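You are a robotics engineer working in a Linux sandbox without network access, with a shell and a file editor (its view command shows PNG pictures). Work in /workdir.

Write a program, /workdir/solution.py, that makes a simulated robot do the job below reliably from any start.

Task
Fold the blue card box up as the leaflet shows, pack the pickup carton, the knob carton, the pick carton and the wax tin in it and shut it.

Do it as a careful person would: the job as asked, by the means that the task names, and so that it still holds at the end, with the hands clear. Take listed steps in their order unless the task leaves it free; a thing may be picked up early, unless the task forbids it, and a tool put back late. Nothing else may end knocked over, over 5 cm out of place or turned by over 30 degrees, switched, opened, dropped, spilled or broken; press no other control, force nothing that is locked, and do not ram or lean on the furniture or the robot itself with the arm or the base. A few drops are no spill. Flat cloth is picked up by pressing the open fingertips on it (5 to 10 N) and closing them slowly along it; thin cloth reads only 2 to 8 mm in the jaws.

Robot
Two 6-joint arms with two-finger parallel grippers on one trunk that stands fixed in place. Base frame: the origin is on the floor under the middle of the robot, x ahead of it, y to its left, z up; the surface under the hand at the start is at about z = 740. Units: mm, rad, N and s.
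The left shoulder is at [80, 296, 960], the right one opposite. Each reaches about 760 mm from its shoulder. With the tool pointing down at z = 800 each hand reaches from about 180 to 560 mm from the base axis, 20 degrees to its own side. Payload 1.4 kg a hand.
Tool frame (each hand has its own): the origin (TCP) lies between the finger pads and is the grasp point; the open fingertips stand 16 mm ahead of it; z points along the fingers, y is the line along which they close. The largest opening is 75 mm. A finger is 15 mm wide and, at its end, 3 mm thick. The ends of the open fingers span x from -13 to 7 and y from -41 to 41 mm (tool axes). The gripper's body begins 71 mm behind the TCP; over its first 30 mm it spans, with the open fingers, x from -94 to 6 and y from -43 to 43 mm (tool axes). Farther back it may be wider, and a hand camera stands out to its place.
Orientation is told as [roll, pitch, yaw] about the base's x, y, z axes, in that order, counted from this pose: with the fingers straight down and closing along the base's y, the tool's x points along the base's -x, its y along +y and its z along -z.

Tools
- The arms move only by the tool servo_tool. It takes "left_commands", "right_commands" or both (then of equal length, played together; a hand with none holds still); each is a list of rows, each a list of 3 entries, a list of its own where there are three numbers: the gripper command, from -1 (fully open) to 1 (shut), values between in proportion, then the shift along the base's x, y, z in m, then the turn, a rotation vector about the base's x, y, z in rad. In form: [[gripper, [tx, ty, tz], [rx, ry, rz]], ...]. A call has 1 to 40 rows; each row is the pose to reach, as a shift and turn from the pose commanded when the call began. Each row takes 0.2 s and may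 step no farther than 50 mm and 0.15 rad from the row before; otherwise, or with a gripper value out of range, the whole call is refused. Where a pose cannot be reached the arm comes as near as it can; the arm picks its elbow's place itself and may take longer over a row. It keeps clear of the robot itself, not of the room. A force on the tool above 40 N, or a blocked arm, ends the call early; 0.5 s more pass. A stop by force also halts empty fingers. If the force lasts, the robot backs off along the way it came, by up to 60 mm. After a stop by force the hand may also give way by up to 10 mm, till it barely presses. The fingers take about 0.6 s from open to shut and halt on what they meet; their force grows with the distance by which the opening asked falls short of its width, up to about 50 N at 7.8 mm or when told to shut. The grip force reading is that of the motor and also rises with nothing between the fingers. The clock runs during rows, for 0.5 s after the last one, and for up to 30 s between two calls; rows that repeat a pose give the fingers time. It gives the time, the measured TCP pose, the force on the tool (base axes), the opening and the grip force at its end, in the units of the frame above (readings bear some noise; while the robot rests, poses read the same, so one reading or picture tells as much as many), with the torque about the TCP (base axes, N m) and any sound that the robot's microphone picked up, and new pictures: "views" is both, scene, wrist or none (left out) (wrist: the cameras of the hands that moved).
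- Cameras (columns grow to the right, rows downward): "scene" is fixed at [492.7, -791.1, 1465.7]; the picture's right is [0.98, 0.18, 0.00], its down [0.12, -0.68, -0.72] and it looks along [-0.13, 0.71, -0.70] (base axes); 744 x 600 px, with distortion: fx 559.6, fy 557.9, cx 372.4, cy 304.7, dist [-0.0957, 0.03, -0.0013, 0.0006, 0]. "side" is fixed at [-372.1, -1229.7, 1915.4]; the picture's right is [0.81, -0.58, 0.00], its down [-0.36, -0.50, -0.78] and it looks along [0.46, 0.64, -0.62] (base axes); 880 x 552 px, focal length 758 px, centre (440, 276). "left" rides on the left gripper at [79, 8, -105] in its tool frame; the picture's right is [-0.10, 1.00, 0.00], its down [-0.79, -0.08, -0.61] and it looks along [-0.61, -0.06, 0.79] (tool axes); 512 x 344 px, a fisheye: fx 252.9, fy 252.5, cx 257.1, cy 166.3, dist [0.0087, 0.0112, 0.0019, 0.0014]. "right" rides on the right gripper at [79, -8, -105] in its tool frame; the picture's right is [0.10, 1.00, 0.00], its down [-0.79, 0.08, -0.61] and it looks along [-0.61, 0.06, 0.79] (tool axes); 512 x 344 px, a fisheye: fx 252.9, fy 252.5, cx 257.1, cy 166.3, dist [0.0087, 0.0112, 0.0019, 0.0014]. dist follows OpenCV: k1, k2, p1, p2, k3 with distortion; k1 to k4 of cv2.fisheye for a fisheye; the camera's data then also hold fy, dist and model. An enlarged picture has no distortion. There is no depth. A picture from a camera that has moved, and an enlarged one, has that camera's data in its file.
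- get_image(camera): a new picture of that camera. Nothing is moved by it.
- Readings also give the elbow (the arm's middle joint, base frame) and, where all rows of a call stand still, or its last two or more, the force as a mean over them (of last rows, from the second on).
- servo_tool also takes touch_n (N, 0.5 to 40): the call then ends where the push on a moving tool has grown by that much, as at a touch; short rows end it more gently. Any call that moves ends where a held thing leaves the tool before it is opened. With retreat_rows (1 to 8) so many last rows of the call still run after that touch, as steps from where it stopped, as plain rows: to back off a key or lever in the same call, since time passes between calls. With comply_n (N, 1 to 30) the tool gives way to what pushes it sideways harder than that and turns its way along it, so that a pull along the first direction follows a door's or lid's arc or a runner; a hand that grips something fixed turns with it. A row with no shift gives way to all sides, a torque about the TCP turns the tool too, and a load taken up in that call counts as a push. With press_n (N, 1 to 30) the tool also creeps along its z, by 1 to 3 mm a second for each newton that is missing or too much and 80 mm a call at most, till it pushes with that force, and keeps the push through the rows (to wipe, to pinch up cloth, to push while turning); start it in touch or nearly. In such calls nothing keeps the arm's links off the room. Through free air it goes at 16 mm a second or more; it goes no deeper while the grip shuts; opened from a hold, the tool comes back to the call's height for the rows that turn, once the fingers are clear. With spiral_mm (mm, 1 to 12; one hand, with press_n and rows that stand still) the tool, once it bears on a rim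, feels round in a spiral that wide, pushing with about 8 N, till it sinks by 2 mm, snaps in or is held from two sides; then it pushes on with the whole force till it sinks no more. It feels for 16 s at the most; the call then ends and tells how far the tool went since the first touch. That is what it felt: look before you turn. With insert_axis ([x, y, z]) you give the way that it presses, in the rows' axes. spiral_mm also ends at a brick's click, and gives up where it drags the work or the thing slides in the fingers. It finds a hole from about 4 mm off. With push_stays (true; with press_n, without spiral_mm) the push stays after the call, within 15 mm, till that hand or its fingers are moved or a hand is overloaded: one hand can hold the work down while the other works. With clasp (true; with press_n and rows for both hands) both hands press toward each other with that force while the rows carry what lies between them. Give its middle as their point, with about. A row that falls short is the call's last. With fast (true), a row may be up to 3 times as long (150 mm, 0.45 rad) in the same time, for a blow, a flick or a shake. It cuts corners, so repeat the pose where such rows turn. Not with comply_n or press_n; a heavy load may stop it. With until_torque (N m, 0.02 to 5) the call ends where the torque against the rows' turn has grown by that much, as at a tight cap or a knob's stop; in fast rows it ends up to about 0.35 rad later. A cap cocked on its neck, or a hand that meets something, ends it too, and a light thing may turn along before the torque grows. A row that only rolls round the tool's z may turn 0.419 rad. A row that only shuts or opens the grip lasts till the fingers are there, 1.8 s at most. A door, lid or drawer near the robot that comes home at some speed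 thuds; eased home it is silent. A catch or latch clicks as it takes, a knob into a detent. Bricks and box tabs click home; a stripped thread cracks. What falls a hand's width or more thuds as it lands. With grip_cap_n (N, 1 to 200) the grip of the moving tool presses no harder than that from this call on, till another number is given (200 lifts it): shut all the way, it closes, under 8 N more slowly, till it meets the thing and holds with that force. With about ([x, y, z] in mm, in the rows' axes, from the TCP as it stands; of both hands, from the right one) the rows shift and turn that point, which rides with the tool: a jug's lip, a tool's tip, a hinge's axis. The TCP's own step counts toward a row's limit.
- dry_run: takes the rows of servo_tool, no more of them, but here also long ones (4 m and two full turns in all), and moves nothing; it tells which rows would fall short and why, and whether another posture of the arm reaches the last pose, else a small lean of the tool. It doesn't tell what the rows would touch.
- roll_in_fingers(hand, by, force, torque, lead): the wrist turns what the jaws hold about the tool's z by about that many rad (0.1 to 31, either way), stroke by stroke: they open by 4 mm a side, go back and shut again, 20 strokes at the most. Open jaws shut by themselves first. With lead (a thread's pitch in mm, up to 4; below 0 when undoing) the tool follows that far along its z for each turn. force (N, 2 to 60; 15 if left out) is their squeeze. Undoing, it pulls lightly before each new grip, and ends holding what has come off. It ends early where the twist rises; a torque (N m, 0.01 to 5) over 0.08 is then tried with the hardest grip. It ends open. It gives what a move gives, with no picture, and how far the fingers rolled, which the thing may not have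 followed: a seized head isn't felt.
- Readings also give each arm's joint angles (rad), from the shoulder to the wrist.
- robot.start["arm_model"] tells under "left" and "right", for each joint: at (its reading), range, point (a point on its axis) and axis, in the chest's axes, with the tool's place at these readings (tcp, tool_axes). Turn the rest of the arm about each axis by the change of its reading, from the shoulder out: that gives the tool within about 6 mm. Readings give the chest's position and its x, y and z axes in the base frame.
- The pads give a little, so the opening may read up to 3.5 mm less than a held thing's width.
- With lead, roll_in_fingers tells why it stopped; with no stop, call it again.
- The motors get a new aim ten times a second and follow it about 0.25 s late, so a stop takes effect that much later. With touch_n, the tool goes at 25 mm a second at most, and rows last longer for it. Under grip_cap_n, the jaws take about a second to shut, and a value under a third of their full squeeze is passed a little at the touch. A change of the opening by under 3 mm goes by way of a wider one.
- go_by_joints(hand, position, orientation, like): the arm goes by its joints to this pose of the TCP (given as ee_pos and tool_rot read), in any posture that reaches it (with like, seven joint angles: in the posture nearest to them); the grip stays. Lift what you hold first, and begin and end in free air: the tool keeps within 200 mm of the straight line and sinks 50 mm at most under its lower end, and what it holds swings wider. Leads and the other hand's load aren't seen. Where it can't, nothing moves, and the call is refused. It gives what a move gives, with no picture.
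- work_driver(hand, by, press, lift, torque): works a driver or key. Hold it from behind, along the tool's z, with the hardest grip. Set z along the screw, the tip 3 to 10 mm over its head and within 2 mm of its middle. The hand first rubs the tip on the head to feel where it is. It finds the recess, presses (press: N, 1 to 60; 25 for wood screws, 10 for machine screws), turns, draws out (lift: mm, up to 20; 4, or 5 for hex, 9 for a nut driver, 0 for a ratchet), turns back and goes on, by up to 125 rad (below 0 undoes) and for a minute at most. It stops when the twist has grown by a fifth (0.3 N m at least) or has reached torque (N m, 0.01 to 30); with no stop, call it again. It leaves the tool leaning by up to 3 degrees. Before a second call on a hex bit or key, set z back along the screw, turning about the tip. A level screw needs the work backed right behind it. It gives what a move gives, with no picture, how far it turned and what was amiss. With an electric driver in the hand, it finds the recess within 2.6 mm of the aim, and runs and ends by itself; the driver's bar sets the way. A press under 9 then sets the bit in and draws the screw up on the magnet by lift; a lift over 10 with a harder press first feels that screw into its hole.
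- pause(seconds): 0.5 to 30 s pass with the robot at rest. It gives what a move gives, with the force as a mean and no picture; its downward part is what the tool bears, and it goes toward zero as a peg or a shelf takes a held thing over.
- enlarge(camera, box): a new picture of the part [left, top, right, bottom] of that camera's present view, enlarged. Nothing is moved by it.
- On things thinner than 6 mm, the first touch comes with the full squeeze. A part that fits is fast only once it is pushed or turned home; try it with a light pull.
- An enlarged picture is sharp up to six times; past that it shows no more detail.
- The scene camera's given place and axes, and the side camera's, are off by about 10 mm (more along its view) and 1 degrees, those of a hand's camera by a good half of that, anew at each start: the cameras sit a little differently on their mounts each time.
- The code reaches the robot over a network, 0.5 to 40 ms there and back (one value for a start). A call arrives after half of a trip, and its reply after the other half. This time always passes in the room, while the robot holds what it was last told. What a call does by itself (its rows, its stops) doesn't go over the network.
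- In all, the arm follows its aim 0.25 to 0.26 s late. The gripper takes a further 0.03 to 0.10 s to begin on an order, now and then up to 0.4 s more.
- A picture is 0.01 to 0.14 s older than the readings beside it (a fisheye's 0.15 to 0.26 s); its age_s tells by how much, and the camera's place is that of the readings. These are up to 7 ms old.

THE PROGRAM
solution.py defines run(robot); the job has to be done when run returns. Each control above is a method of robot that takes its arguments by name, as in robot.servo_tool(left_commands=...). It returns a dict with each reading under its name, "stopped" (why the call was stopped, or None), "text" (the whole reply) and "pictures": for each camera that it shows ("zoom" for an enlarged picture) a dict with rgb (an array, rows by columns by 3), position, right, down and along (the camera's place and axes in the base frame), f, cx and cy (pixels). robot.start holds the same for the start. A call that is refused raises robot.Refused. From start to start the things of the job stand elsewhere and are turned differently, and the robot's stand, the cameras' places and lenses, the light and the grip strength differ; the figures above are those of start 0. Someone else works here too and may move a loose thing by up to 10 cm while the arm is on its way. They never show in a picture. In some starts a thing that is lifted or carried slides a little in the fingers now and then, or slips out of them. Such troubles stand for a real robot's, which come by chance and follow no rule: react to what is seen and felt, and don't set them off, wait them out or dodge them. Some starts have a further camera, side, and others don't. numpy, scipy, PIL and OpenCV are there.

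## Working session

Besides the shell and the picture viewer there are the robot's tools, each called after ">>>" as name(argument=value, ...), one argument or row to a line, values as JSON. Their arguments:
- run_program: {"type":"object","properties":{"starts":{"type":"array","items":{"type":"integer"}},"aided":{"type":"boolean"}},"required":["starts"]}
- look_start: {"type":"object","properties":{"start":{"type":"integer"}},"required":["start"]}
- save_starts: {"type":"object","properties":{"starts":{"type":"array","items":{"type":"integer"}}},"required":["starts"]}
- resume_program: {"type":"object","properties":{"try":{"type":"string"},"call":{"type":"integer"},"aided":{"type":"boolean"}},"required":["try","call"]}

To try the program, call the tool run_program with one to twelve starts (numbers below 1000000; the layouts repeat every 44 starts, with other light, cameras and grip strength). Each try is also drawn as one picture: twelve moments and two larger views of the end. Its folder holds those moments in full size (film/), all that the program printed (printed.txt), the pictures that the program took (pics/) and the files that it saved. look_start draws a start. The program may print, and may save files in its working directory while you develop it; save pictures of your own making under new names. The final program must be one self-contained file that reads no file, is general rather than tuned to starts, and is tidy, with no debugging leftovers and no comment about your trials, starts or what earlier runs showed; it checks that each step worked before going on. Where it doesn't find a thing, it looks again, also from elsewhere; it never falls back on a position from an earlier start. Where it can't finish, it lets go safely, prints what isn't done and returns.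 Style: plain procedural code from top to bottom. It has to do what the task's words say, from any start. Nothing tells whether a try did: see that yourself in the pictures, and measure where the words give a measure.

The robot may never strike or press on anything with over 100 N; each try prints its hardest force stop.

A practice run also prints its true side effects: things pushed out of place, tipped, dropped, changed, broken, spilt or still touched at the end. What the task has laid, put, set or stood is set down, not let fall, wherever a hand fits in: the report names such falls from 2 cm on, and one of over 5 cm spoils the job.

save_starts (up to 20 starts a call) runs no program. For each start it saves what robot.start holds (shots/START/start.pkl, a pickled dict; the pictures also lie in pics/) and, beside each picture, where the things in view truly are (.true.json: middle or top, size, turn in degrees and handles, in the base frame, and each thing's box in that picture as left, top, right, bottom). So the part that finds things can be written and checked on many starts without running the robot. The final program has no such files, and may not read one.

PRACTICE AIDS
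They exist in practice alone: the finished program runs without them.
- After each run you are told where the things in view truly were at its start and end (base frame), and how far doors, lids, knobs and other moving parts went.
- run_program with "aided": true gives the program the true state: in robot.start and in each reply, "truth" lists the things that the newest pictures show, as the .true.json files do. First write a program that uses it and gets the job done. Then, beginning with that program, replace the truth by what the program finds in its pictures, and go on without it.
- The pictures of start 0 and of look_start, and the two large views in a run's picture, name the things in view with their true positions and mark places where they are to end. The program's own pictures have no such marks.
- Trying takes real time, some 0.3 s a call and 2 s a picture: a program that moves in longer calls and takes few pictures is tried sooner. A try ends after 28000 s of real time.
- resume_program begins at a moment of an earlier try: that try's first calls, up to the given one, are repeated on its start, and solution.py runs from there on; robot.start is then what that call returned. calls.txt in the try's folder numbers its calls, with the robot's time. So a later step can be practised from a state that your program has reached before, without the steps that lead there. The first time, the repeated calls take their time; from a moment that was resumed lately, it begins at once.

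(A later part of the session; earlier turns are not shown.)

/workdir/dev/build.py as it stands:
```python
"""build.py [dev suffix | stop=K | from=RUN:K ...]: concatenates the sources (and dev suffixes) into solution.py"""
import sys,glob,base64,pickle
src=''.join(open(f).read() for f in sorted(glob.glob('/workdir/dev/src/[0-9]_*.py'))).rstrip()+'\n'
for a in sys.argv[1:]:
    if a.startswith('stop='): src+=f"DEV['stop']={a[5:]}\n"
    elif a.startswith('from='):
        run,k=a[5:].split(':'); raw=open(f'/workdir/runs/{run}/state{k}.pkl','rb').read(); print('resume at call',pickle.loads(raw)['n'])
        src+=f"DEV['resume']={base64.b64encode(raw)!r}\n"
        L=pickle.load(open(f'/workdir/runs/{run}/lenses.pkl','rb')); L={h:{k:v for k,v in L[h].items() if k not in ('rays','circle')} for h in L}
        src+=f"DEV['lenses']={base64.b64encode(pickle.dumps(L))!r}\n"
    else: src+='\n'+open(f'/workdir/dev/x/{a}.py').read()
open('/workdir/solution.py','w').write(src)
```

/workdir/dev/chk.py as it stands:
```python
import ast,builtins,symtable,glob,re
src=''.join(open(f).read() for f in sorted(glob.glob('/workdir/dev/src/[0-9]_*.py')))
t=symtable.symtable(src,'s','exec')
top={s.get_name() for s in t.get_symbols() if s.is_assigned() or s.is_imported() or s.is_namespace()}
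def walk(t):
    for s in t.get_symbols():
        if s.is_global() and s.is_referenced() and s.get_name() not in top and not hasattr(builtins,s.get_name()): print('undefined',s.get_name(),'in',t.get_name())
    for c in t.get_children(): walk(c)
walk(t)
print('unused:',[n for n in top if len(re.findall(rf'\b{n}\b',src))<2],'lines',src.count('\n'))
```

View /workdir/runs/112_start32/film.png

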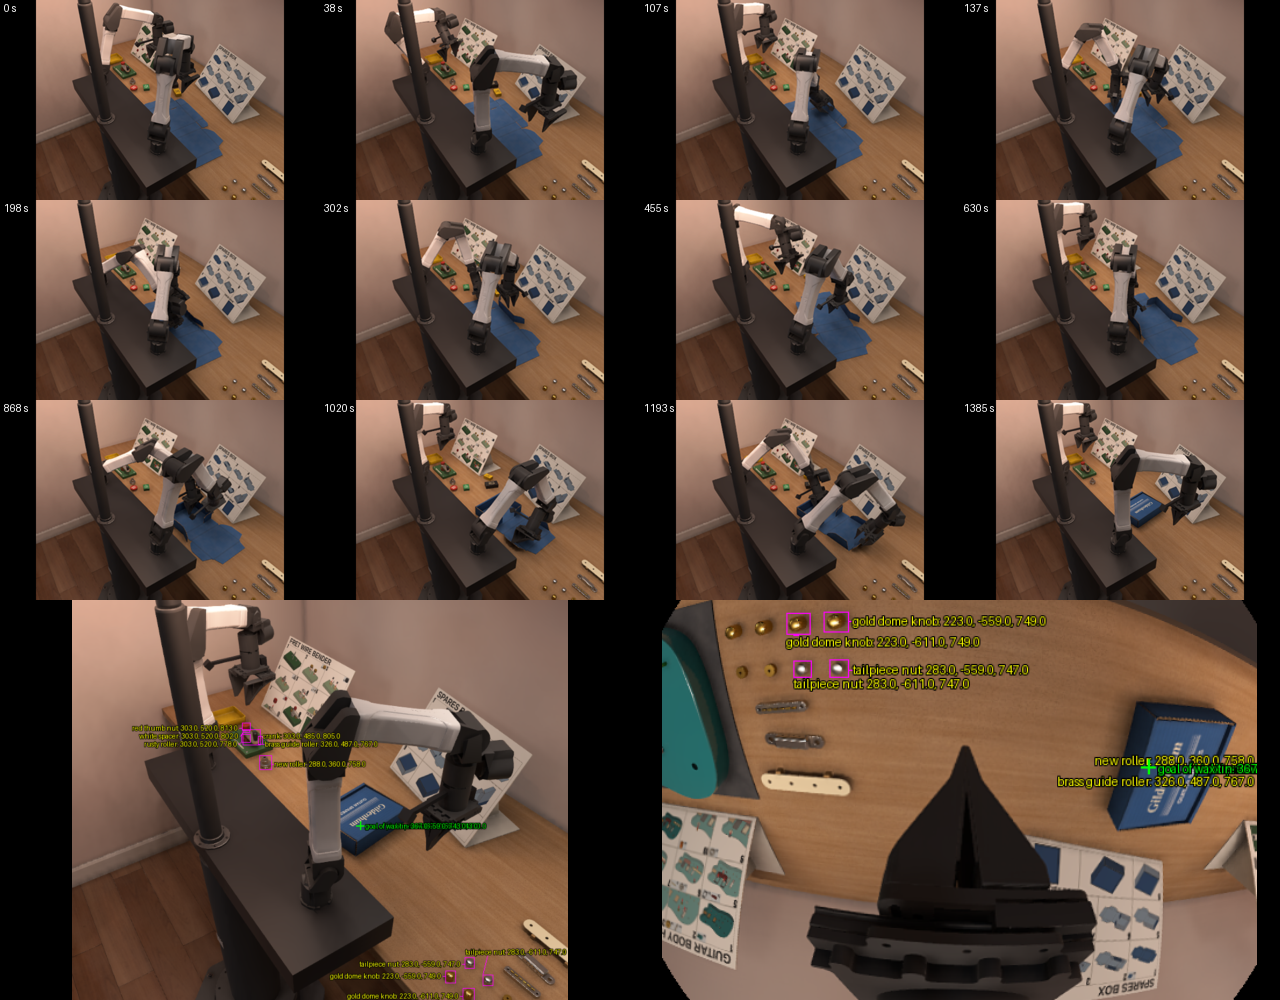

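```bash
cd /workdir/dev; python3 build.py; python3 chk.py; wc /workdir/solution.py; sed -n 1,620p /workdir/solution.py
```

```text
unused: ['run'] lines 2683
  2683  16126 122153 /workdir/solution.py
"""Folds the blue card box up, packs the four spares in it and shuts it.

The box is tracked as a jointed model that is fitted to the hand cameras' pictures; the same
fit calibrates the arms. Each fold is planned for both hands (one holds, one folds), played
with the expected forces fed forward, and measured before the next one begins.
Lengths are in mm, forces in N, and angles in degrees except for the arms' joints.
"""
import re
from collections import namedtuple
from itertools import product

import cv2
import numpy as np
from scipy import ndimage
from scipy.spatial.transform import Rotation

rad, deg, norm = np.radians, np.degrees, np.linalg.norm


class Setback(Exception):
    """A move went wrong; the step may be tried again."""


class Failure(Exception):
    """A step cannot be finished."""


# ---------------------------------------------------------------- the arms

SIDE = {'left': 1, 'right': -1}
OTHER = {'left': 'right', 'right': 'left'}
TABLE = 740.0
UP = np.array([0.0, 0.0, 1.0])
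DOWNWARD = np.diag([-1.0, 1.0, -1.0])
TIP = np.array([-3.0, 0.0, 16.0])  # the shut fingertips, in the tool's axes
JOINT_REF = rad([0, 0, 90, 90, 90, 0])
JOINT_MIN = np.array([-2.583, -1.535, 0.035, -1.535, 0.035, -2.059])
JOINT_MAX = np.array([3.019, 2.059, 3.054, 1.535, 3.106, 2.059])
JOINT_STIFFNESS = np.array([80, 80, 80, 10, 10, 10]) * 1000.0  # N mm a rad
JOINT_FRICTION = rad([0.3, 0.65, 0.5, 0.45, 0.35, 0.35])  # by how much a joint trails its aim
# An added margin round the robot itself, and the share of its force that an arm may use.
# Stops make both stricter until the next step.
DARING = dict(margin=0.0, force=1.0)
caution = dict(DARING)

# A pose of the TCP, the opening, and the force and torque that the hand is to exert there.
Way = namedtuple('Way', 'p R gap load', defaults=(0.0, np.zeros(6)))


def spin(axis, angle):
    """Rotation matrices about the x, y or z axis (0, 1, 2); the angle is in rad."""
    c, s = np.cos(angle), np.sin(angle)
    i, j = (axis + 1) % 3, (axis + 2) % 3
    R = np.zeros(np.shape(angle) + (3, 3))
    R[..., axis, axis] = 1
    R[..., i, i] = R[..., j, j] = c
    R[..., j, i], R[..., i, j] = s, -s
    return R


def from_rotvec(vector):
    return Rotation.from_rotvec(vector).as_matrix()


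def to_rotvec(R):
    return Rotation.from_matrix(R).as_rotvec()


def sin(angle):
    return np.sin(rad(angle))


def cos(angle):
    return np.cos(rad(angle))


def wrapped(angle, period=360):
    return (angle + period / 2) % period - period / 2


def links(hand, q):
    """Origin and axes of the upper arm, the forearm, both wrist links and the tool."""
    s, d = SIDE[hand], np.asarray(q) - JOINT_REF
    R1 = spin(2, -s * d[..., 0])
    R2 = R1 @ spin(1, d[..., 1])
    R3 = R2 @ spin(1, d[..., 2])
    R4 = R3 @ spin(1, d[..., 3])
    R5 = R4 @ spin(0, s * d[..., 4])
    R6 = R5 @ spin(2, s * d[..., 5])
    shoulder = R1 @ [20, 0, 0] + [60, 300 * s, 960]
    elbow = shoulder + R2 @ [0, 0, 264]
    wrist = elbow + R3 @ [245, 0, 60]
    knuckle = wrist + R4 @ [0, 0, -74]
    return [(shoulder, R2), (elbow, R3), (wrist, R4), (knuckle, R5),
            (knuckle + R6 @ [-44, 0, -166.3], R6 @ DOWNWARD)]


def forward(hand, q):
    return links(hand, q)[-1]


def inverse(hand, p, R):
    """Joint angles for tool poses, and how far (rad) they are within the arm's range."""
    s, flange = SIDE[hand], R @ DOWNWARD
    knuckle = p + flange @ [44, 0, 166.3] - [60, 300 * s, 960]
    azimuth = np.arctan2(knuckle[..., 1], knuckle[..., 0])
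    M = spin(2, -azimuth) @ flange
    pitch = np.arctan2(M[..., 0, 2], M[..., 2, 2])
    tilt = np.arcsin(np.clip(-M[..., 1, 2], -1, 1))
    roll = np.arctan2(M[..., 1, 0], M[..., 1, 1])
    x = np.hypot(knuckle[..., 0], knuckle[..., 1]) - 20 + 74 * np.sin(pitch)
    z = knuckle[..., 2] + 74 * np.cos(pitch)
    upper, fore = 264, np.hypot(245, 60)
    stretch = (x * x + z * z - upper ** 2 - fore ** 2) / (2 * upper * fore)
    bend = np.arccos(np.clip(stretch, -1, 0.94))
    lift = np.arctan2(x, z) - np.arctan2(fore * np.sin(bend), upper + fore * np.cos(bend))
    elbow = bend - np.arctan2(245, 60)
    q = JOINT_REF + np.stack([-s * azimuth, lift, elbow, pitch - lift - elbow, s * tilt, s * roll], -1)
    return q, np.minimum(np.minimum(q - JOINT_MIN, JOINT_MAX - q).min(-1), 0.88 - stretch)


def joints_at(hand, pose):
    return inverse(hand, pose[0], pose[1])[0]


def joint_axes(hand, q):
    """Direction of each joint's axis and a point on it."""
    s = SIDE[hand]
    (shoulder, R2), (elbow, _), (wrist, R4), (knuckle, R5), _ = links(hand, q)
    axes = np.broadcast_arrays(-s * UP, R2[..., 1], R2[..., 1], R2[..., 1], s * R4[..., 0], s * R5[..., 2])
    points = np.broadcast_arrays([60, 300 * s, 960], shoulder, elbow, wrist, knuckle, knuckle)
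    return np.stack(axes, -2), np.stack(points, -2)


def joint_give(hand, q, load):
    """How far the soft joints give when the tool exerts this load, or as much of it as they bear.

    An arm whose aim lies too far off counts as blocked, the sooner the more its tool leans.
    """
    (axes, points), (p, R) = joint_axes(hand, q), forward(hand, q)
    swings = np.cross(axes, p[..., None, :] - points)
    give = ((swings * load[..., None, :3]).sum(-1) + (axes * load[..., None, 3:]).sum(-1)) / JOINT_STIFFNESS
    most = np.clip(204 - 3.5 * deg(np.arccos(np.clip(-R[..., 2, 2:], -1, 1))), 83, 120) * caution['force']
    return give * most / np.maximum(norm((swings * give[..., None]).sum(-2), axis=-1, keepdims=True), most)


def fingertip(tip, R, gap=0.0, force=(0, 0, 0), finger=0, bearing=None):
    """The way point with a finger's tip (-1, 1; 0 is between them) at `tip`.

    The force acts at that same finger unless `bearing` names another.
    """
    def lever(f):
        return R @ (TIP + [0, f * gap / 2, 0])
    torque = np.cross(lever(finger if bearing is None else bearing), force)
    return Way(tip - lever(finger), R, gap, np.r_[force, torque])


def shifted(way, by):
    """The same way point elsewhere and without its load."""
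    return Way(way.p + by, way.R, way.gap)


# ---------------------------------------------------------------- the box
# Blank coordinates (u, v, w) start at the floor's middle: v runs toward the front wall, w up.
# '+' marks the side that is farther from the robot. A box state is a dict of the floor's
# x, y and turn, and of each panel's fold angle.

HALF_CARD = 1.5
Panel = namedtuple('Panel', 'parent hinge outward width outline')


def mirrored(half):
    return half + [(-u, v) for u, v in half[::-1]]


def make_panels():
    panels = {
        'floor': (None, (0, 0), (0, 1), 0, mirrored([(101.5, -81.4), (101.5, 81.4)])),
        'front': ('floor', (0, 81.4), (0, 1), 53.1, mirrored([(101.5, 81.4), (101.5, 134.5)])),
        'top': ('front', (0, 134.5), (0, 1), 6.6, mirrored([(98.5, 134.5), (98.5, 141.1)])),
        'inner': ('top', (0, 141.1), (0, 1), 50.9, mirrored([(98.5, 141.1), (96.5, 192)])),
        'back': ('floor', (0, -81.4), (0, -1), 53.1, mirrored([(101.5, -134.5), (101.5, -81.4)])),
        'lid': ('back', (0, -134.5), (0, -1), 153, mirrored([(97.1, -287.5), (97.1, -134.5)])),
        'flap': ('lid', (0, -287.5), (0, -1), 44.5, mirrored([(81, -332), (92, -287.5)]))}
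    for s, mark in ((1, '+'), (-1, '-')):
        for name, parent, (u, v), (du, dv), width, outline in (
                ('side', 'floor', (101.5, 0), (1, 0), 53.5,
                 [(101.5, -78.2), (155, -78.2), (155, 78.2), (101.5, 78.2)]),
                ('front ear', 'side' + mark, (128, 78.2), (0, 1), 59.3,
                 [(103.5, 78.2), (153.5, 78.2), (153.5, 118), (143, 137.5), (103.5, 137.5)]),
                ('back ear', 'side' + mark, (128, -78.2), (0, -1), 59.3,
                 [(104.5, -137.5), (143, -137.5), (153.5, -118), (153.5, -78.2), (104.5, -78.2)]),
                ('wing', 'lid', (97.1, -222), (1, 0), 45.9,
                 [(97.1, -280), (143, -262), (143, -187), (131, -166), (117, -151), (105, -142),
                  (97.1, -139.5)])):
            panels[name + mark] = (parent, (s * u, v), (s * du, dv), width, [(s * a, b) for a, b in outline][::s])
    return {name: Panel(*entry[:4], np.array(entry[4], float)) for name, entry in panels.items()}


PANELS = make_panels()
FOLDS = list(PANELS)[1:]
LID_FOLDS = ['back', 'lid', 'flap']
RIDGE = -287.5  # v of the crease between the lid and its flap


def hinge_axes(name):
    """In blank coordinates: along the hinge, outward over the panel, and up."""
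    du, dv = PANELS[name].outward
    return np.array([[dv, du, 0], [-du, dv, 0], [0, 0, 1.0]])


def frame(box, name='floor'):
    """Rotation and shift that take a panel's blank coordinates to the base frame."""
    if name == 'floor':
        return spin(2, rad(box['turn'])), np.array([box['x'], box['y'], TABLE + HALF_CARD])
    R, t = frame(box, PANELS[name].parent)
    if not box[name]:
        return R, t
    axes, pivot = hinge_axes(name), np.r_[PANELS[name].hinge, 0]
    fold = axes @ spin(0, rad(box[name])) @ axes.T
    return R @ fold, t + R @ (pivot - fold @ pivot)


def point(box, name, u, v, w=0.0):
    R, t = frame(box, name)
    return R @ [u, v, w] + t


def over_floor(box, u, v, height):
    return point(box, 'floor', u, v, height - HALF_CARD)


def hinge(box, name):
    """Middle of a panel's hinge and the axes that the panel has when it is unfolded."""
    R, t = frame(box, PANELS[name].parent)
    return R @ np.r_[PANELS[name].hinge, 0] + t, R @ hinge_axes(name)


def outline(box, name):
    R, t = frame(box, name)
    return PANELS[name].outline @ R[:, :2].T + t


def lineage(name):
    """The folds that move this panel."""
    return [] if name == 'floor' else [name] + lineage(PANELS[name].parent)


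def carried_by(names):
    return [other for other in FOLDS if set(names) & set(lineage(other))]


def bounds(name):
    """Outward normals and offsets of the planes that bound a panel, its two faces last."""
    corners = PANELS[name].outline
    edges = np.roll(corners, -1, 0) - corners
    normals = np.c_[edges[:, 1], -edges[:, 0], np.zeros(len(edges))] / norm(edges, axis=1)[:, None]
    return np.vstack([normals, UP, -UP]), np.r_[(normals[:, :2] * corners).sum(1), HALF_CARD, HALF_CARD]


BOUNDS = {name: bounds(name) for name in PANELS}


def states_between(a, b, count):
    return [{k: a[k] + (b[k] - a[k]) * s for k in a} for s in np.linspace(0, 1, count + 1)[1:]]


def leaning(box, yaw=0, lean_u=0, lean_v=0):
    """A downward tool, turned by yaw from the box's axes, its top leaning toward +u and +v."""
    return frame(box)[0] @ from_rotvec(rad([-lean_v, lean_u, 0])) @ spin(2, rad(yaw)) @ DOWNWARD


# ---------------------------------------------------------------- the moves, as way points
# A fold's way has four parts: coming near, the swing, the overbend, and leaving.

# The outline of the shut, wedge-shaped fingers in the tool's axes.
WEDGE = np.array([(x, y * (3.5 + 0.18 * d), TIP[2] - d)
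                  for d in range(0, 46, 3) for x in (7, -3, -13 - 0.84 * d) for y in (-1, 1)])
SIDEWAYS_LIMIT = 8.0  # the side load that the soft wrist bears well


def bearable(lean, force):
    """The part of a downward force that a leaning tool can bear."""
    return min(force, SIDEWAYS_LIMIT / max(0.1, sin(lean)))


def across_hinge(box, name, grasp, out, up, lean, gap, finger, force=(0, 0), bearing=None):
    """A way point with the fingers closing across a hinge, in that hinge's axes.

    finger 1 is the outer one, -1 the inner one; a positive lean tips the hand inward;
    the force is given as (outward, up).
    """
    origin, axes = hinge(box, name)
    flip = grasp['flip']
    R = axes @ spin(0, rad(lean)) @ spin(1, rad(grasp['pitch'])) @ spin(2, np.pi * (flip < 0)) @ DOWNWARD
    return fingertip(origin + axes @ [grasp['along'], out, up], R, gap, axes @ np.r_[0, force],
                     finger * flip, None if bearing is None else bearing * flip)


def against(box, name, u, v, R, force=0.0, clear=0.0, within=None, drag=0.0, face=-1):
    """Shut fingers against a panel's outer (-1) or inner (1) face, their tip over (u, v)."""
    Q, t = frame(box, name)
    wedge = (WEDGE - TIP) @ R.T @ Q + [u, v, 0]
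    depth = (-face * wedge[within(wedge) if within else slice(None), 2]).max()
    return fingertip(Q @ [u, v, face * (HALF_CARD + clear + depth)] + t, R, 0, Q @ [0, drag, -face * force])


def lift_way(box, name, grasp):
    """The poses that bound a lift: astride the flat panel, and rolled inward."""
    width = PANELS[name].width
    return [across_hinge(box, name, grasp, width + 10, 45, 0, 75, 1),
            across_hinge(box, name, grasp, width + 10, -1, -3, 72, 1, (0, -15), 0),
            across_hinge(box, name, grasp, 3, 3, 18, width, -1, (-3, -19)),
            across_hinge(box, name, grasp, 3, 3, LIFT_ROLL, width, -1, (-3, -13)),
            across_hinge(box, name, grasp, 0, 55, LIFT_ROLL, width + 16, -1)]


LIFT_ROLL = 37


def crease_moment(name, angle):
    """What it takes (N mm) to bend a crease this far for the first time."""
    return {'side': 4.5, 'wing': 3.4, 'flap': 2.6}[name.rstrip('+-')] * (0.38 * angle + 5.6)


def on_face(box, name, grasp, angle, effort=1.0, added=0.0, lagging=0.0):
    """The outer finger on a panel that is bent past upright, pushing about square to it."""
    r = PANELS[name].width - np.interp(angle, (90, 120), (15, 12))
    force, facing = effort * crease_moment(name, angle) / r + added, angle - lagging + np.interp(angle, (100, 135), (0, 10))
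    up = r * sin(angle) - HALF_CARD * cos(angle) + 8 * abs(sin(grasp['pitch']))  # the fingertip's lower corner leads
    return across_hinge(box, name, grasp, r * cos(angle) + HALF_CARD * sin(angle), up, 0, 30, 1,
                        (-force * sin(facing), force * cos(facing)))


def push_way(box, name, grasp, over):
    """The outer finger takes a raised panel's edge and bends it over to `over` degrees."""
    width, start = PANELS[name].width, np.clip(box[name], 3, 88)
    overlap = np.clip(width * sin(start) - 2, 4, 13)

    def at(angle, effort=1.0, clear=0.0, up=0.0):
        c, s, early = cos(angle), sin(angle), np.interp(angle, (30, 75), (1, 0))
        force = effort * crease_moment(name, min(angle, (angle - start + 4.4) / 0.38)) / width
        high = width * s - HALF_CARD * c - np.interp(angle, (75, 90), (overlap, overlap + 2)) + 8 * abs(sin(grasp['pitch']))
        return across_hinge(box, name, grasp, width * c + HALF_CARD * s + clear, high + up, np.interp(angle, (60, 90), (-8, 0)),
                            np.interp(angle, (25, 80), (width + 14, 30)), 1,
                            (-5 * effort * early - 1.3 * force * (1 - early), 0.5 * force * early))

    rest = 0.62 * (over - 9) - 12
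    return ([at(start, 0, 9, 50), at(start, 0, 9, 4)],
            [at(start, 0, 8), at(start, 0), at(start, 0.5)] + [at(a) for a in np.linspace(start, 88, 11)],
            [on_face(box, name, grasp, a, 1, 5 * (a > 130 and 'side' in name)) for a in np.linspace(88, over, 4)[1:]],
            [on_face(box, name, grasp, a, 0) for a in np.linspace(over, 90, 5)[1:]] + [at(rest, 0), at(rest, 0, 4, 50)])


def ear_way(box, name, grasp, over):
    """The shut fingers swing an ear round its upright hinge to `over` degrees."""
    s, end = (1 if name.endswith('+') else -1), PANELS[name].outward[1]

    def at(angle, effort=1.0, clear=0.0, height=28.0):
        R = leaning(box, grasp['yaw'] + s * end * (max(angle, 55) - 90), grasp['pitch'], end * grasp['lean'])
        return against({**box, name: angle}, name, s * (101.5 + height), end * 121.2, R,
                       effort * (0.0163 * angle + 0.3), clear, lambda wedge: s * wedge[:, 0] < 156)

    before, after = at(box[name], 0, 12), at(over - 55, 0, 6, 20)
    return ([shifted(before, 60 * UP), before],
            [at(a, height=np.interp(a, (70, 135), (32, 16))) for a in np.linspace(box[name], over, 13)],
            [],
            [at(a, 0, height=18) for a in np.linspace(over, over - 55, 5)[1:]] + [after, shifted(after, 65 * UP)])


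def seat_way(box, mark, grasp):
    """The shut fingers press on a folded front ear's top edge, which sets its side wall upright."""
    side, u = 'side' + mark, 153.5 if mark == '+' else -153.5
    return [fingertip(point({**box, side: angle}, 'front ear' + mark, u, 106) + above * UP,
                      leaning(box, grasp['yaw'], grasp['pitch']), 0, -down * UP)
            for angle, above, down in ((box[side], 45, 0), (box[side], 9, 0), (box[side], -2, 2), (91, -2, 8), (88, 4, 0), (88, 45, 0))]


# Rolling the front over: the angles of the front wall, its top and the inner wall's added
# bend; the hand's lean and opening; the forces across and along the inner wall; and how far
# from its hinge the finger bears. The finger raises the wall, lets it spring back and takes
# it anew close to the hinge, for only from there is the top's crease sure to give first.
ROLL = np.array([(0, 0, 0, 28, 0, 0, 0, 48), (20, 7, 12, 28, 0, 2, 0, 40), (45, 8, 14, 28, 0, 3, 0, 36),
                 (70, 8, 14, 28, 0, 3.5, 0, 30), (84, 8, 12, 28, 0, 3.5, 0, 29), (46, 0, 0, 28, 0, 0, 0, 28),
                 (46, 0, 0, 28, 60, 0, 0, 17), (70, 2, 1, 28, 60, 1.5, 0, 17), (89, 8, 5, 28, 60, 6, 1.7, 17),
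                 (90, 28, 14, 25, 60, 11, 5, 18), (90, 58, 16, 18, 56, 11, 5, 22), (90, 80, 20, 8, 46, 10, 3.5, 26)], float)


def roll_states(box):
    rows = [[np.interp(x, range(len(ROLL)), column) for column in ROLL.T] for x in np.arange(2 * len(ROLL) - 1) / 2]
    bend = min(box['inner'], 20)
    return [({**box, 'front': row[0], 'top': row[1], 'inner': bend + row[2]}, row[3:]) for row in rows]


def roll_way(box, grasp, farther=0):
    """The fingers raise the front wall by the inner wall and turn that down over the ears."""
    way = []
    for state, (lean, gap, across, along, r) in roll_states(box):
        R, v = leaning(box, 0, grasp['pitch'], lean), 141.1 + r + farther
        if state['front'] < 89:
            tip = against(state, 'inner', 0, v, R, within=lambda wedge: wedge[:, 1] < 192.5).p + R @ TIP
        else:
            tip = point(state, 'inner', 0, v, -HALF_CARD)
        way.append(fingertip(tip, R, gap, frame(state, 'inner')[0] @ [0, along, across], -1))
    return way


def is_rolled(box):
    """Whether the inner wall has been turned over before."""
    return box['top'] + box['inner'] > 85


def reroll_way(box, grasp):
    """The outer finger sets a sprung front wall upright, and the inner one comes down on the inner wall."""
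    start = np.clip(box['front'] - 8, 20, 45)
    out, high = 81.4 + 53 * cos(start), 53 * sin(start)
    return [fingertip(over_floor(box, 0, v, height), leaning(box, 0, grasp['pitch'], lean), gap,
                      -frame(box)[0] @ [0, inward, down], 1)
            for v, height, lean, gap, inward, down in (
                (out + 18, high + 40, 28, 68, 0, 0), (out + 14, high - 6, 28, 68, 0, 0), (out + 2, high - 4, 28, 68, 1, 0),
                (94, 40, 28, 68, 4, 0), (83, 41, 28, 68, 6, 0), (83, 41, 24, 38, 6, 0), (83, 37, 8, 34, 5, 5))]


def astride_front(box, grasp, height, gap, force=0.0):
    """The fingers on both sides of the doubled front wall."""
    return fingertip(point(box, 'floor', 0, 82.9, height), leaning(box, 0, grasp['pitch']), gap, -force * UP, 1, -1)


def press_way(box, u, grasp):
    """The shut fingers press on the top of the doubled front wall."""
    return [fingertip(over_floor(box, u, 77, height), leaning(box, grasp['yaw'], grasp['pitch'], -3), 0, -down * UP)
            for height, down in ((95, 0), (63, 0), (52, 0), (54, 15), (54, 27), (56, 0), (95, 0))]


def pinch_wall(box, name, grasp, height, gap):
    thick = name == 'front'
    return across_hinge(box, name, grasp, -3.3 * thick, height, 0, gap, 0)


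def pinch_flap(box, gap, r=22.0, force=0.0):
    """The fingers on both sides of the flap, coming from its edge."""
    Q, t = frame(box, 'flap')
    R = np.c_[np.cross(Q[:, 2], Q[:, 1]), Q[:, 2], Q[:, 1]]
    return fingertip(Q @ [-40, RIDGE - r, 0] + t, R, gap, force * frame(box, 'lid')[0][:, 2])


def behind_lid(box, force=0.0, clear=0.0):
    """The shut fingers behind the lid, just under its ridge."""
    slope = box['back'] + box['lid']
    lean = np.interp(slope, (10, 60, 125, 156), (28, 22, 22, 34))
    R, ahead = leaning(box, 0, 0, -lean), frame(box)[0][:, 1]
    if slope + lean < 100:
        tip = point(box, 'lid', -35, RIDGE) + 20 * R[:, 2] - (9 + clear) * R[:, 1]
    else:
        tip = point(box, 'lid', -35, RIDGE + 20, -HALF_CARD - clear - 3.5 * abs(sin(slope + lean)))
    return fingertip(tip, R, 0, force * (frame(box, 'lid')[0][:, 2] + np.interp(slope, (20, 70), (1.2, 0)) * ahead))


def astride_ridge(box, on_lid=0.0, on_flap=0.0, lean=None, gap=None, above=0.0, clear=0.0):
    """One fingertip on the lid and, unless lean and gap are given, the other on the flap."""
    inner = point(box, 'lid', 45, RIDGE + 25, -HALF_CARD - above)
    span = (point(box, 'flap', 45, RIDGE - 31, -HALF_CARD - clear) - inner) @ frame(box)[0]
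    gap = norm(span) if gap is None else gap
    R = leaning(box, 0, 0, deg(np.arctan2(-span[2], span[1])) if lean is None else lean)
    way = fingertip(inner, R, gap, on_lid * frame(box, 'lid')[0][:, 2], -1)
    return way._replace(load=way.load + fingertip(inner, R, gap, on_flap * frame(box, 'flap')[0][:, 2], 1).load)


def standing(place, height, grasp, gap, force=(0, 0, 0), roll=0):
    """The fingertips level but for a roll, their lowest corner this high over a place (x, y, turn)."""
    R = spin(2, rad(place[2] + grasp['yaw'])) @ spin(0, rad(roll)) @ spin(1, rad(grasp['pitch'])) @ DOWNWARD
    return fingertip(np.r_[place[:2], TABLE + height + 10 * abs(sin(grasp['pitch']))], R, gap, force)


def astride_item(place, height, grasp, gap):
    """The fingers on both sides of a spare, at the grasp's offset from its middle."""
    offset = spin(2, rad(place[2] + grasp['yaw'])) @ [grasp['ahead'], grasp['aside'], 0]
    return standing(place + offset, height + grasp['width'] / 2 * abs(sin(grasp['roll'])), grasp, gap, roll=grasp['roll'])


def drag_way(start, end, grasp):
    """The open fingertips press on the flat card and slide it over the table."""
    down = -10 * UP
    pull = down + np.r_[3.6 * (end - start)[:2] / norm((end - start)[:2]), 0]
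    return [standing(place, height, grasp, 60, force) for place, height, force in (
        (start, 58, 0 * UP), (start, 10, 0 * UP), (start, -4, 0 * UP), (start, -2, down), (start, -2, pull),
        (end, -2, pull), (end, -2, down), (end, 3, 0 * UP), (end, 58, 0 * UP))]


def behind_box(box, height, down=0.0, ahead=0.0):
    """The shut fingers on the table behind the back wall, as a stop for the box."""
    return fingertip(over_floor(box, 10, -88.5 - 0.16 * max(height, 0), height), leaning(box, 0, 0, -9), 0,
                     frame(box)[0] @ [0, ahead, -down])


# ---------------------------------------------------------------- clearances

# Balls that cover an arm: link, centre in its axes, radius, and the finger that it rides on.
ARM_BALLS = [(0, 0, 0, z, 42, 0) for z in (160, 212, 264)]
ARM_BALLS += [(1, 60, 0, 60, 34, 0), (1, 131, 0, 55, 36, 0), (1, 190, 0, 60, 28, 0), (2, 4, 13, -2, 41, 0),
             (2, 1, -17, -1, 38, 0), (2, 71, 0, -79, 36, 0), (2, 67, 0, -48, 33, 0), (3, -10, 0, 2, 35, 0),
             (3, 0, 0, -26, 31, 0), (4, -44, 0, -110, 30, 0), (4, 86, 0, -124, 15, 0), (4, 41, 0, -116, 7, 0)]
ARM_BALLS += [(4, x, y, -80, 11, 0) for x in (-5, -45, -85) for y in (-35, 35)]
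FINGER_BALLS = [(4, x, f * r, TIP[2] - d, r, f) for f in (-1, 1)
                for d, r, back in ((12, 3, 23), (28, 4.5, 37), (46, 6.5, 52), (62, 9, 72), (77, 12, 93))
                for x in np.linspace(7 - r, r - back, 3)]
BALLS = np.array(ARM_BALLS + FINGER_BALLS, float)
RADII = BALLS[:, 4]
BODY = len(ARM_BALLS)
PLATE = np.array([[-200, -500, 800], [160, 500, 860]])  # what the arms stand on
AMPLE = 22.0  # more clearance than this is no better

CELL = 4.0  # of the table's map
MAP_CORNER = np.array([60.0, -780.0])
# The x of the table's near edge, and the distance to bulky things on a grid of double cells over the map.
room = {'near': 0.0, 'space': np.full((1, 1, 1), 99.0)}


def balls_at(hand, q, gap):
    parts = links(hand, q)
    centres = []
    for link in range(5):
        origin, R = parts[link]
        own = BALLS[BALLS[:, 0] == link]
        local = own[:, 1:4] + np.multiply.outer(np.multiply.outer(gap, own[:, 5]), [0, 0.5, 0])
        centres.append(origin[..., None, :] + local @ np.swapaxes(R, -1, -2))
    return np.concatenate(centres, -2)


def off_bulky(points):
    cells = np.moveaxis(points - np.r_[MAP_CORNER, TABLE], -1, 0) / (2 * CELL)
    return ndimage.map_coordinates(room['space'], cells, order=1, mode='nearest')


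def off_room(balls):
    """Clearance from the table and the bulky things on it, to which the fingers may go nearer."""
    space = off_bulky(balls) - RADII
    return np.minimum(np.minimum(space, balls[..., 2] - TABLE - RADII)[..., :BODY].min(-1), space[..., BODY:].min(-1) + 4)


def off_stand(hand, q):
    """Clearance from the robot's own stand, which it keeps as if the fingers were open."""
    balls = balls_at(hand, q, np.full(q.shape[:-1], 75))
    plate = norm(np.maximum(np.maximum(PLATE[0] - balls, balls - PLATE[1]), 0), axis=-1) - 6
    foot = np.hypot(np.hypot(balls[..., 0] - 60, np.abs(balls[..., 1]) - 300), np.maximum(balls[..., 2] - 970, 0)) - 68
    return (np.minimum(plate, foot) - RADII).min(-1) - caution['margin']


def off_panels(balls, states, names=FOLDS):
    """Clearance from those of the named panels that are raised in these states."""
    least = np.full(balls.shape[:-2], 99.0)
    for state, name in product(states, names):
        if outline(state, name)[:, 2].max() > TABLE + 8:
            R, t = frame(state, name)
            beyond = (balls - t) @ (R @ BOUNDS[name][0].T) - BOUNDS[name][1]
            gaps = np.hypot(np.maximum(beyond[..., :-2].max(-1), 0), beyond[..., -1] + HALF_CARD) - RADII
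            least = np.minimum(least, gaps.min(-1) - HALF_CARD)
    return least


def off_arm(balls, others):
    """Clearance from the other arm in all of the given poses."""
    others = others.reshape(-1, len(BALLS), 3)
    flat = others.reshape(-1, 3)
    squares = (balls * balls).sum(-1)[..., None] + (flat * flat).sum(-1) - 2 * balls @ flat.T
    return ((np.sqrt(np.maximum(squares, 0)) - np.tile(RADII, len(others))).min(-1) - RADII).min(-1) - 4 - caution['margin']


def off_limits(slack):
    """The joints' distance from their stops, as a clearance."""
    return 4 * deg(slack) - 8


def aims_for(hand, q, load):
    """The joint angles to ask for, so that the arm stands at q and exerts this load."""
    return q - arms[hand]['offset'] + joint_give(hand, q, load)


def off_robot(hand, q, aims):
    """Clearance from the stand and the joints' stops, of the arm and of its aims."""
    return np.min([off_limits(np.minimum(aims - JOINT_MIN, JOINT_MAX - aims).min(-1)) + 8,
                   off_stand(hand, q), off_stand(hand, aims)], 0)


def sweep(hand, way):
    """The arm's balls along a way, and its least clearance from the room and the robot itself."""
    q, slack = inverse(hand, np.array([w.p for w in way]), np.array([w.R for w in way]))
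    balls = balls_at(hand, q, np.array([w.gap for w in way]))
    least = min(off_limits(slack).min(), off_room(balls).min())
    if least > -20:
        least = min(least, off_robot(hand, q, aims_for(hand, q, np.array([w.load for w in way]))).min())
    return balls, least


def claimed(hand, way):
    """The balls of the arm along a way, and of its aims where it pushes: the other arm must keep off both."""
    q = np.array([joints_at(hand, w) for w in way])
    loads, gaps = np.array([w.load for w in way]), np.array([w.gap for w in way])
    pushing = norm(loads[:, :3], axis=1) > 3
    return balls_at(hand, np.vstack([q, aims_for(hand, q, loads)[pushing]]), np.r_[gaps, gaps[pushing]])


# ---------------------------------------------------------------- choosing hands and grasps

HOLD_POSES = [(lean, from_rotvec(rad(lean) * np.array([cos(toward), sin(toward), 0])) @ spin(2, rad(yaw)) @ DOWNWARD)
              for lean, toward in [(0, 0)] + list(product((15, 28, 40), range(0, 360, 30)))
              for yaw in range(-180, 180, 30)]
# Places to hold the box down: u, v and a cost.
ON_FLOOR = [(u, v, abs(u) / 30) for u in (-60, -30, 0, 30, 60) for v in (-50, -20, 15, 50)]
ON_FRONT = [(u, 110, 9) for u in (-60, -20, 20, 60)]
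ON_LID = [(u, v, abs(u) / 30) for u in (-60, -30, 0, 30, 60) for v in (-155, -185, -220)]

Plan = namedtuple('Plan', 'score hand grasp balls hold')
NO_PLAN = Plan(-99, None, None, None, None)


def options(**choices):
    """All grasps that these choices give, the earlier choices being the preferred ones."""
    return [(1.5 * sum(rank for rank, _ in picks), {key: value for key, (_, value) in zip(choices, picks)})
            for picks in product(*map(enumerate, choices.values()))]
```

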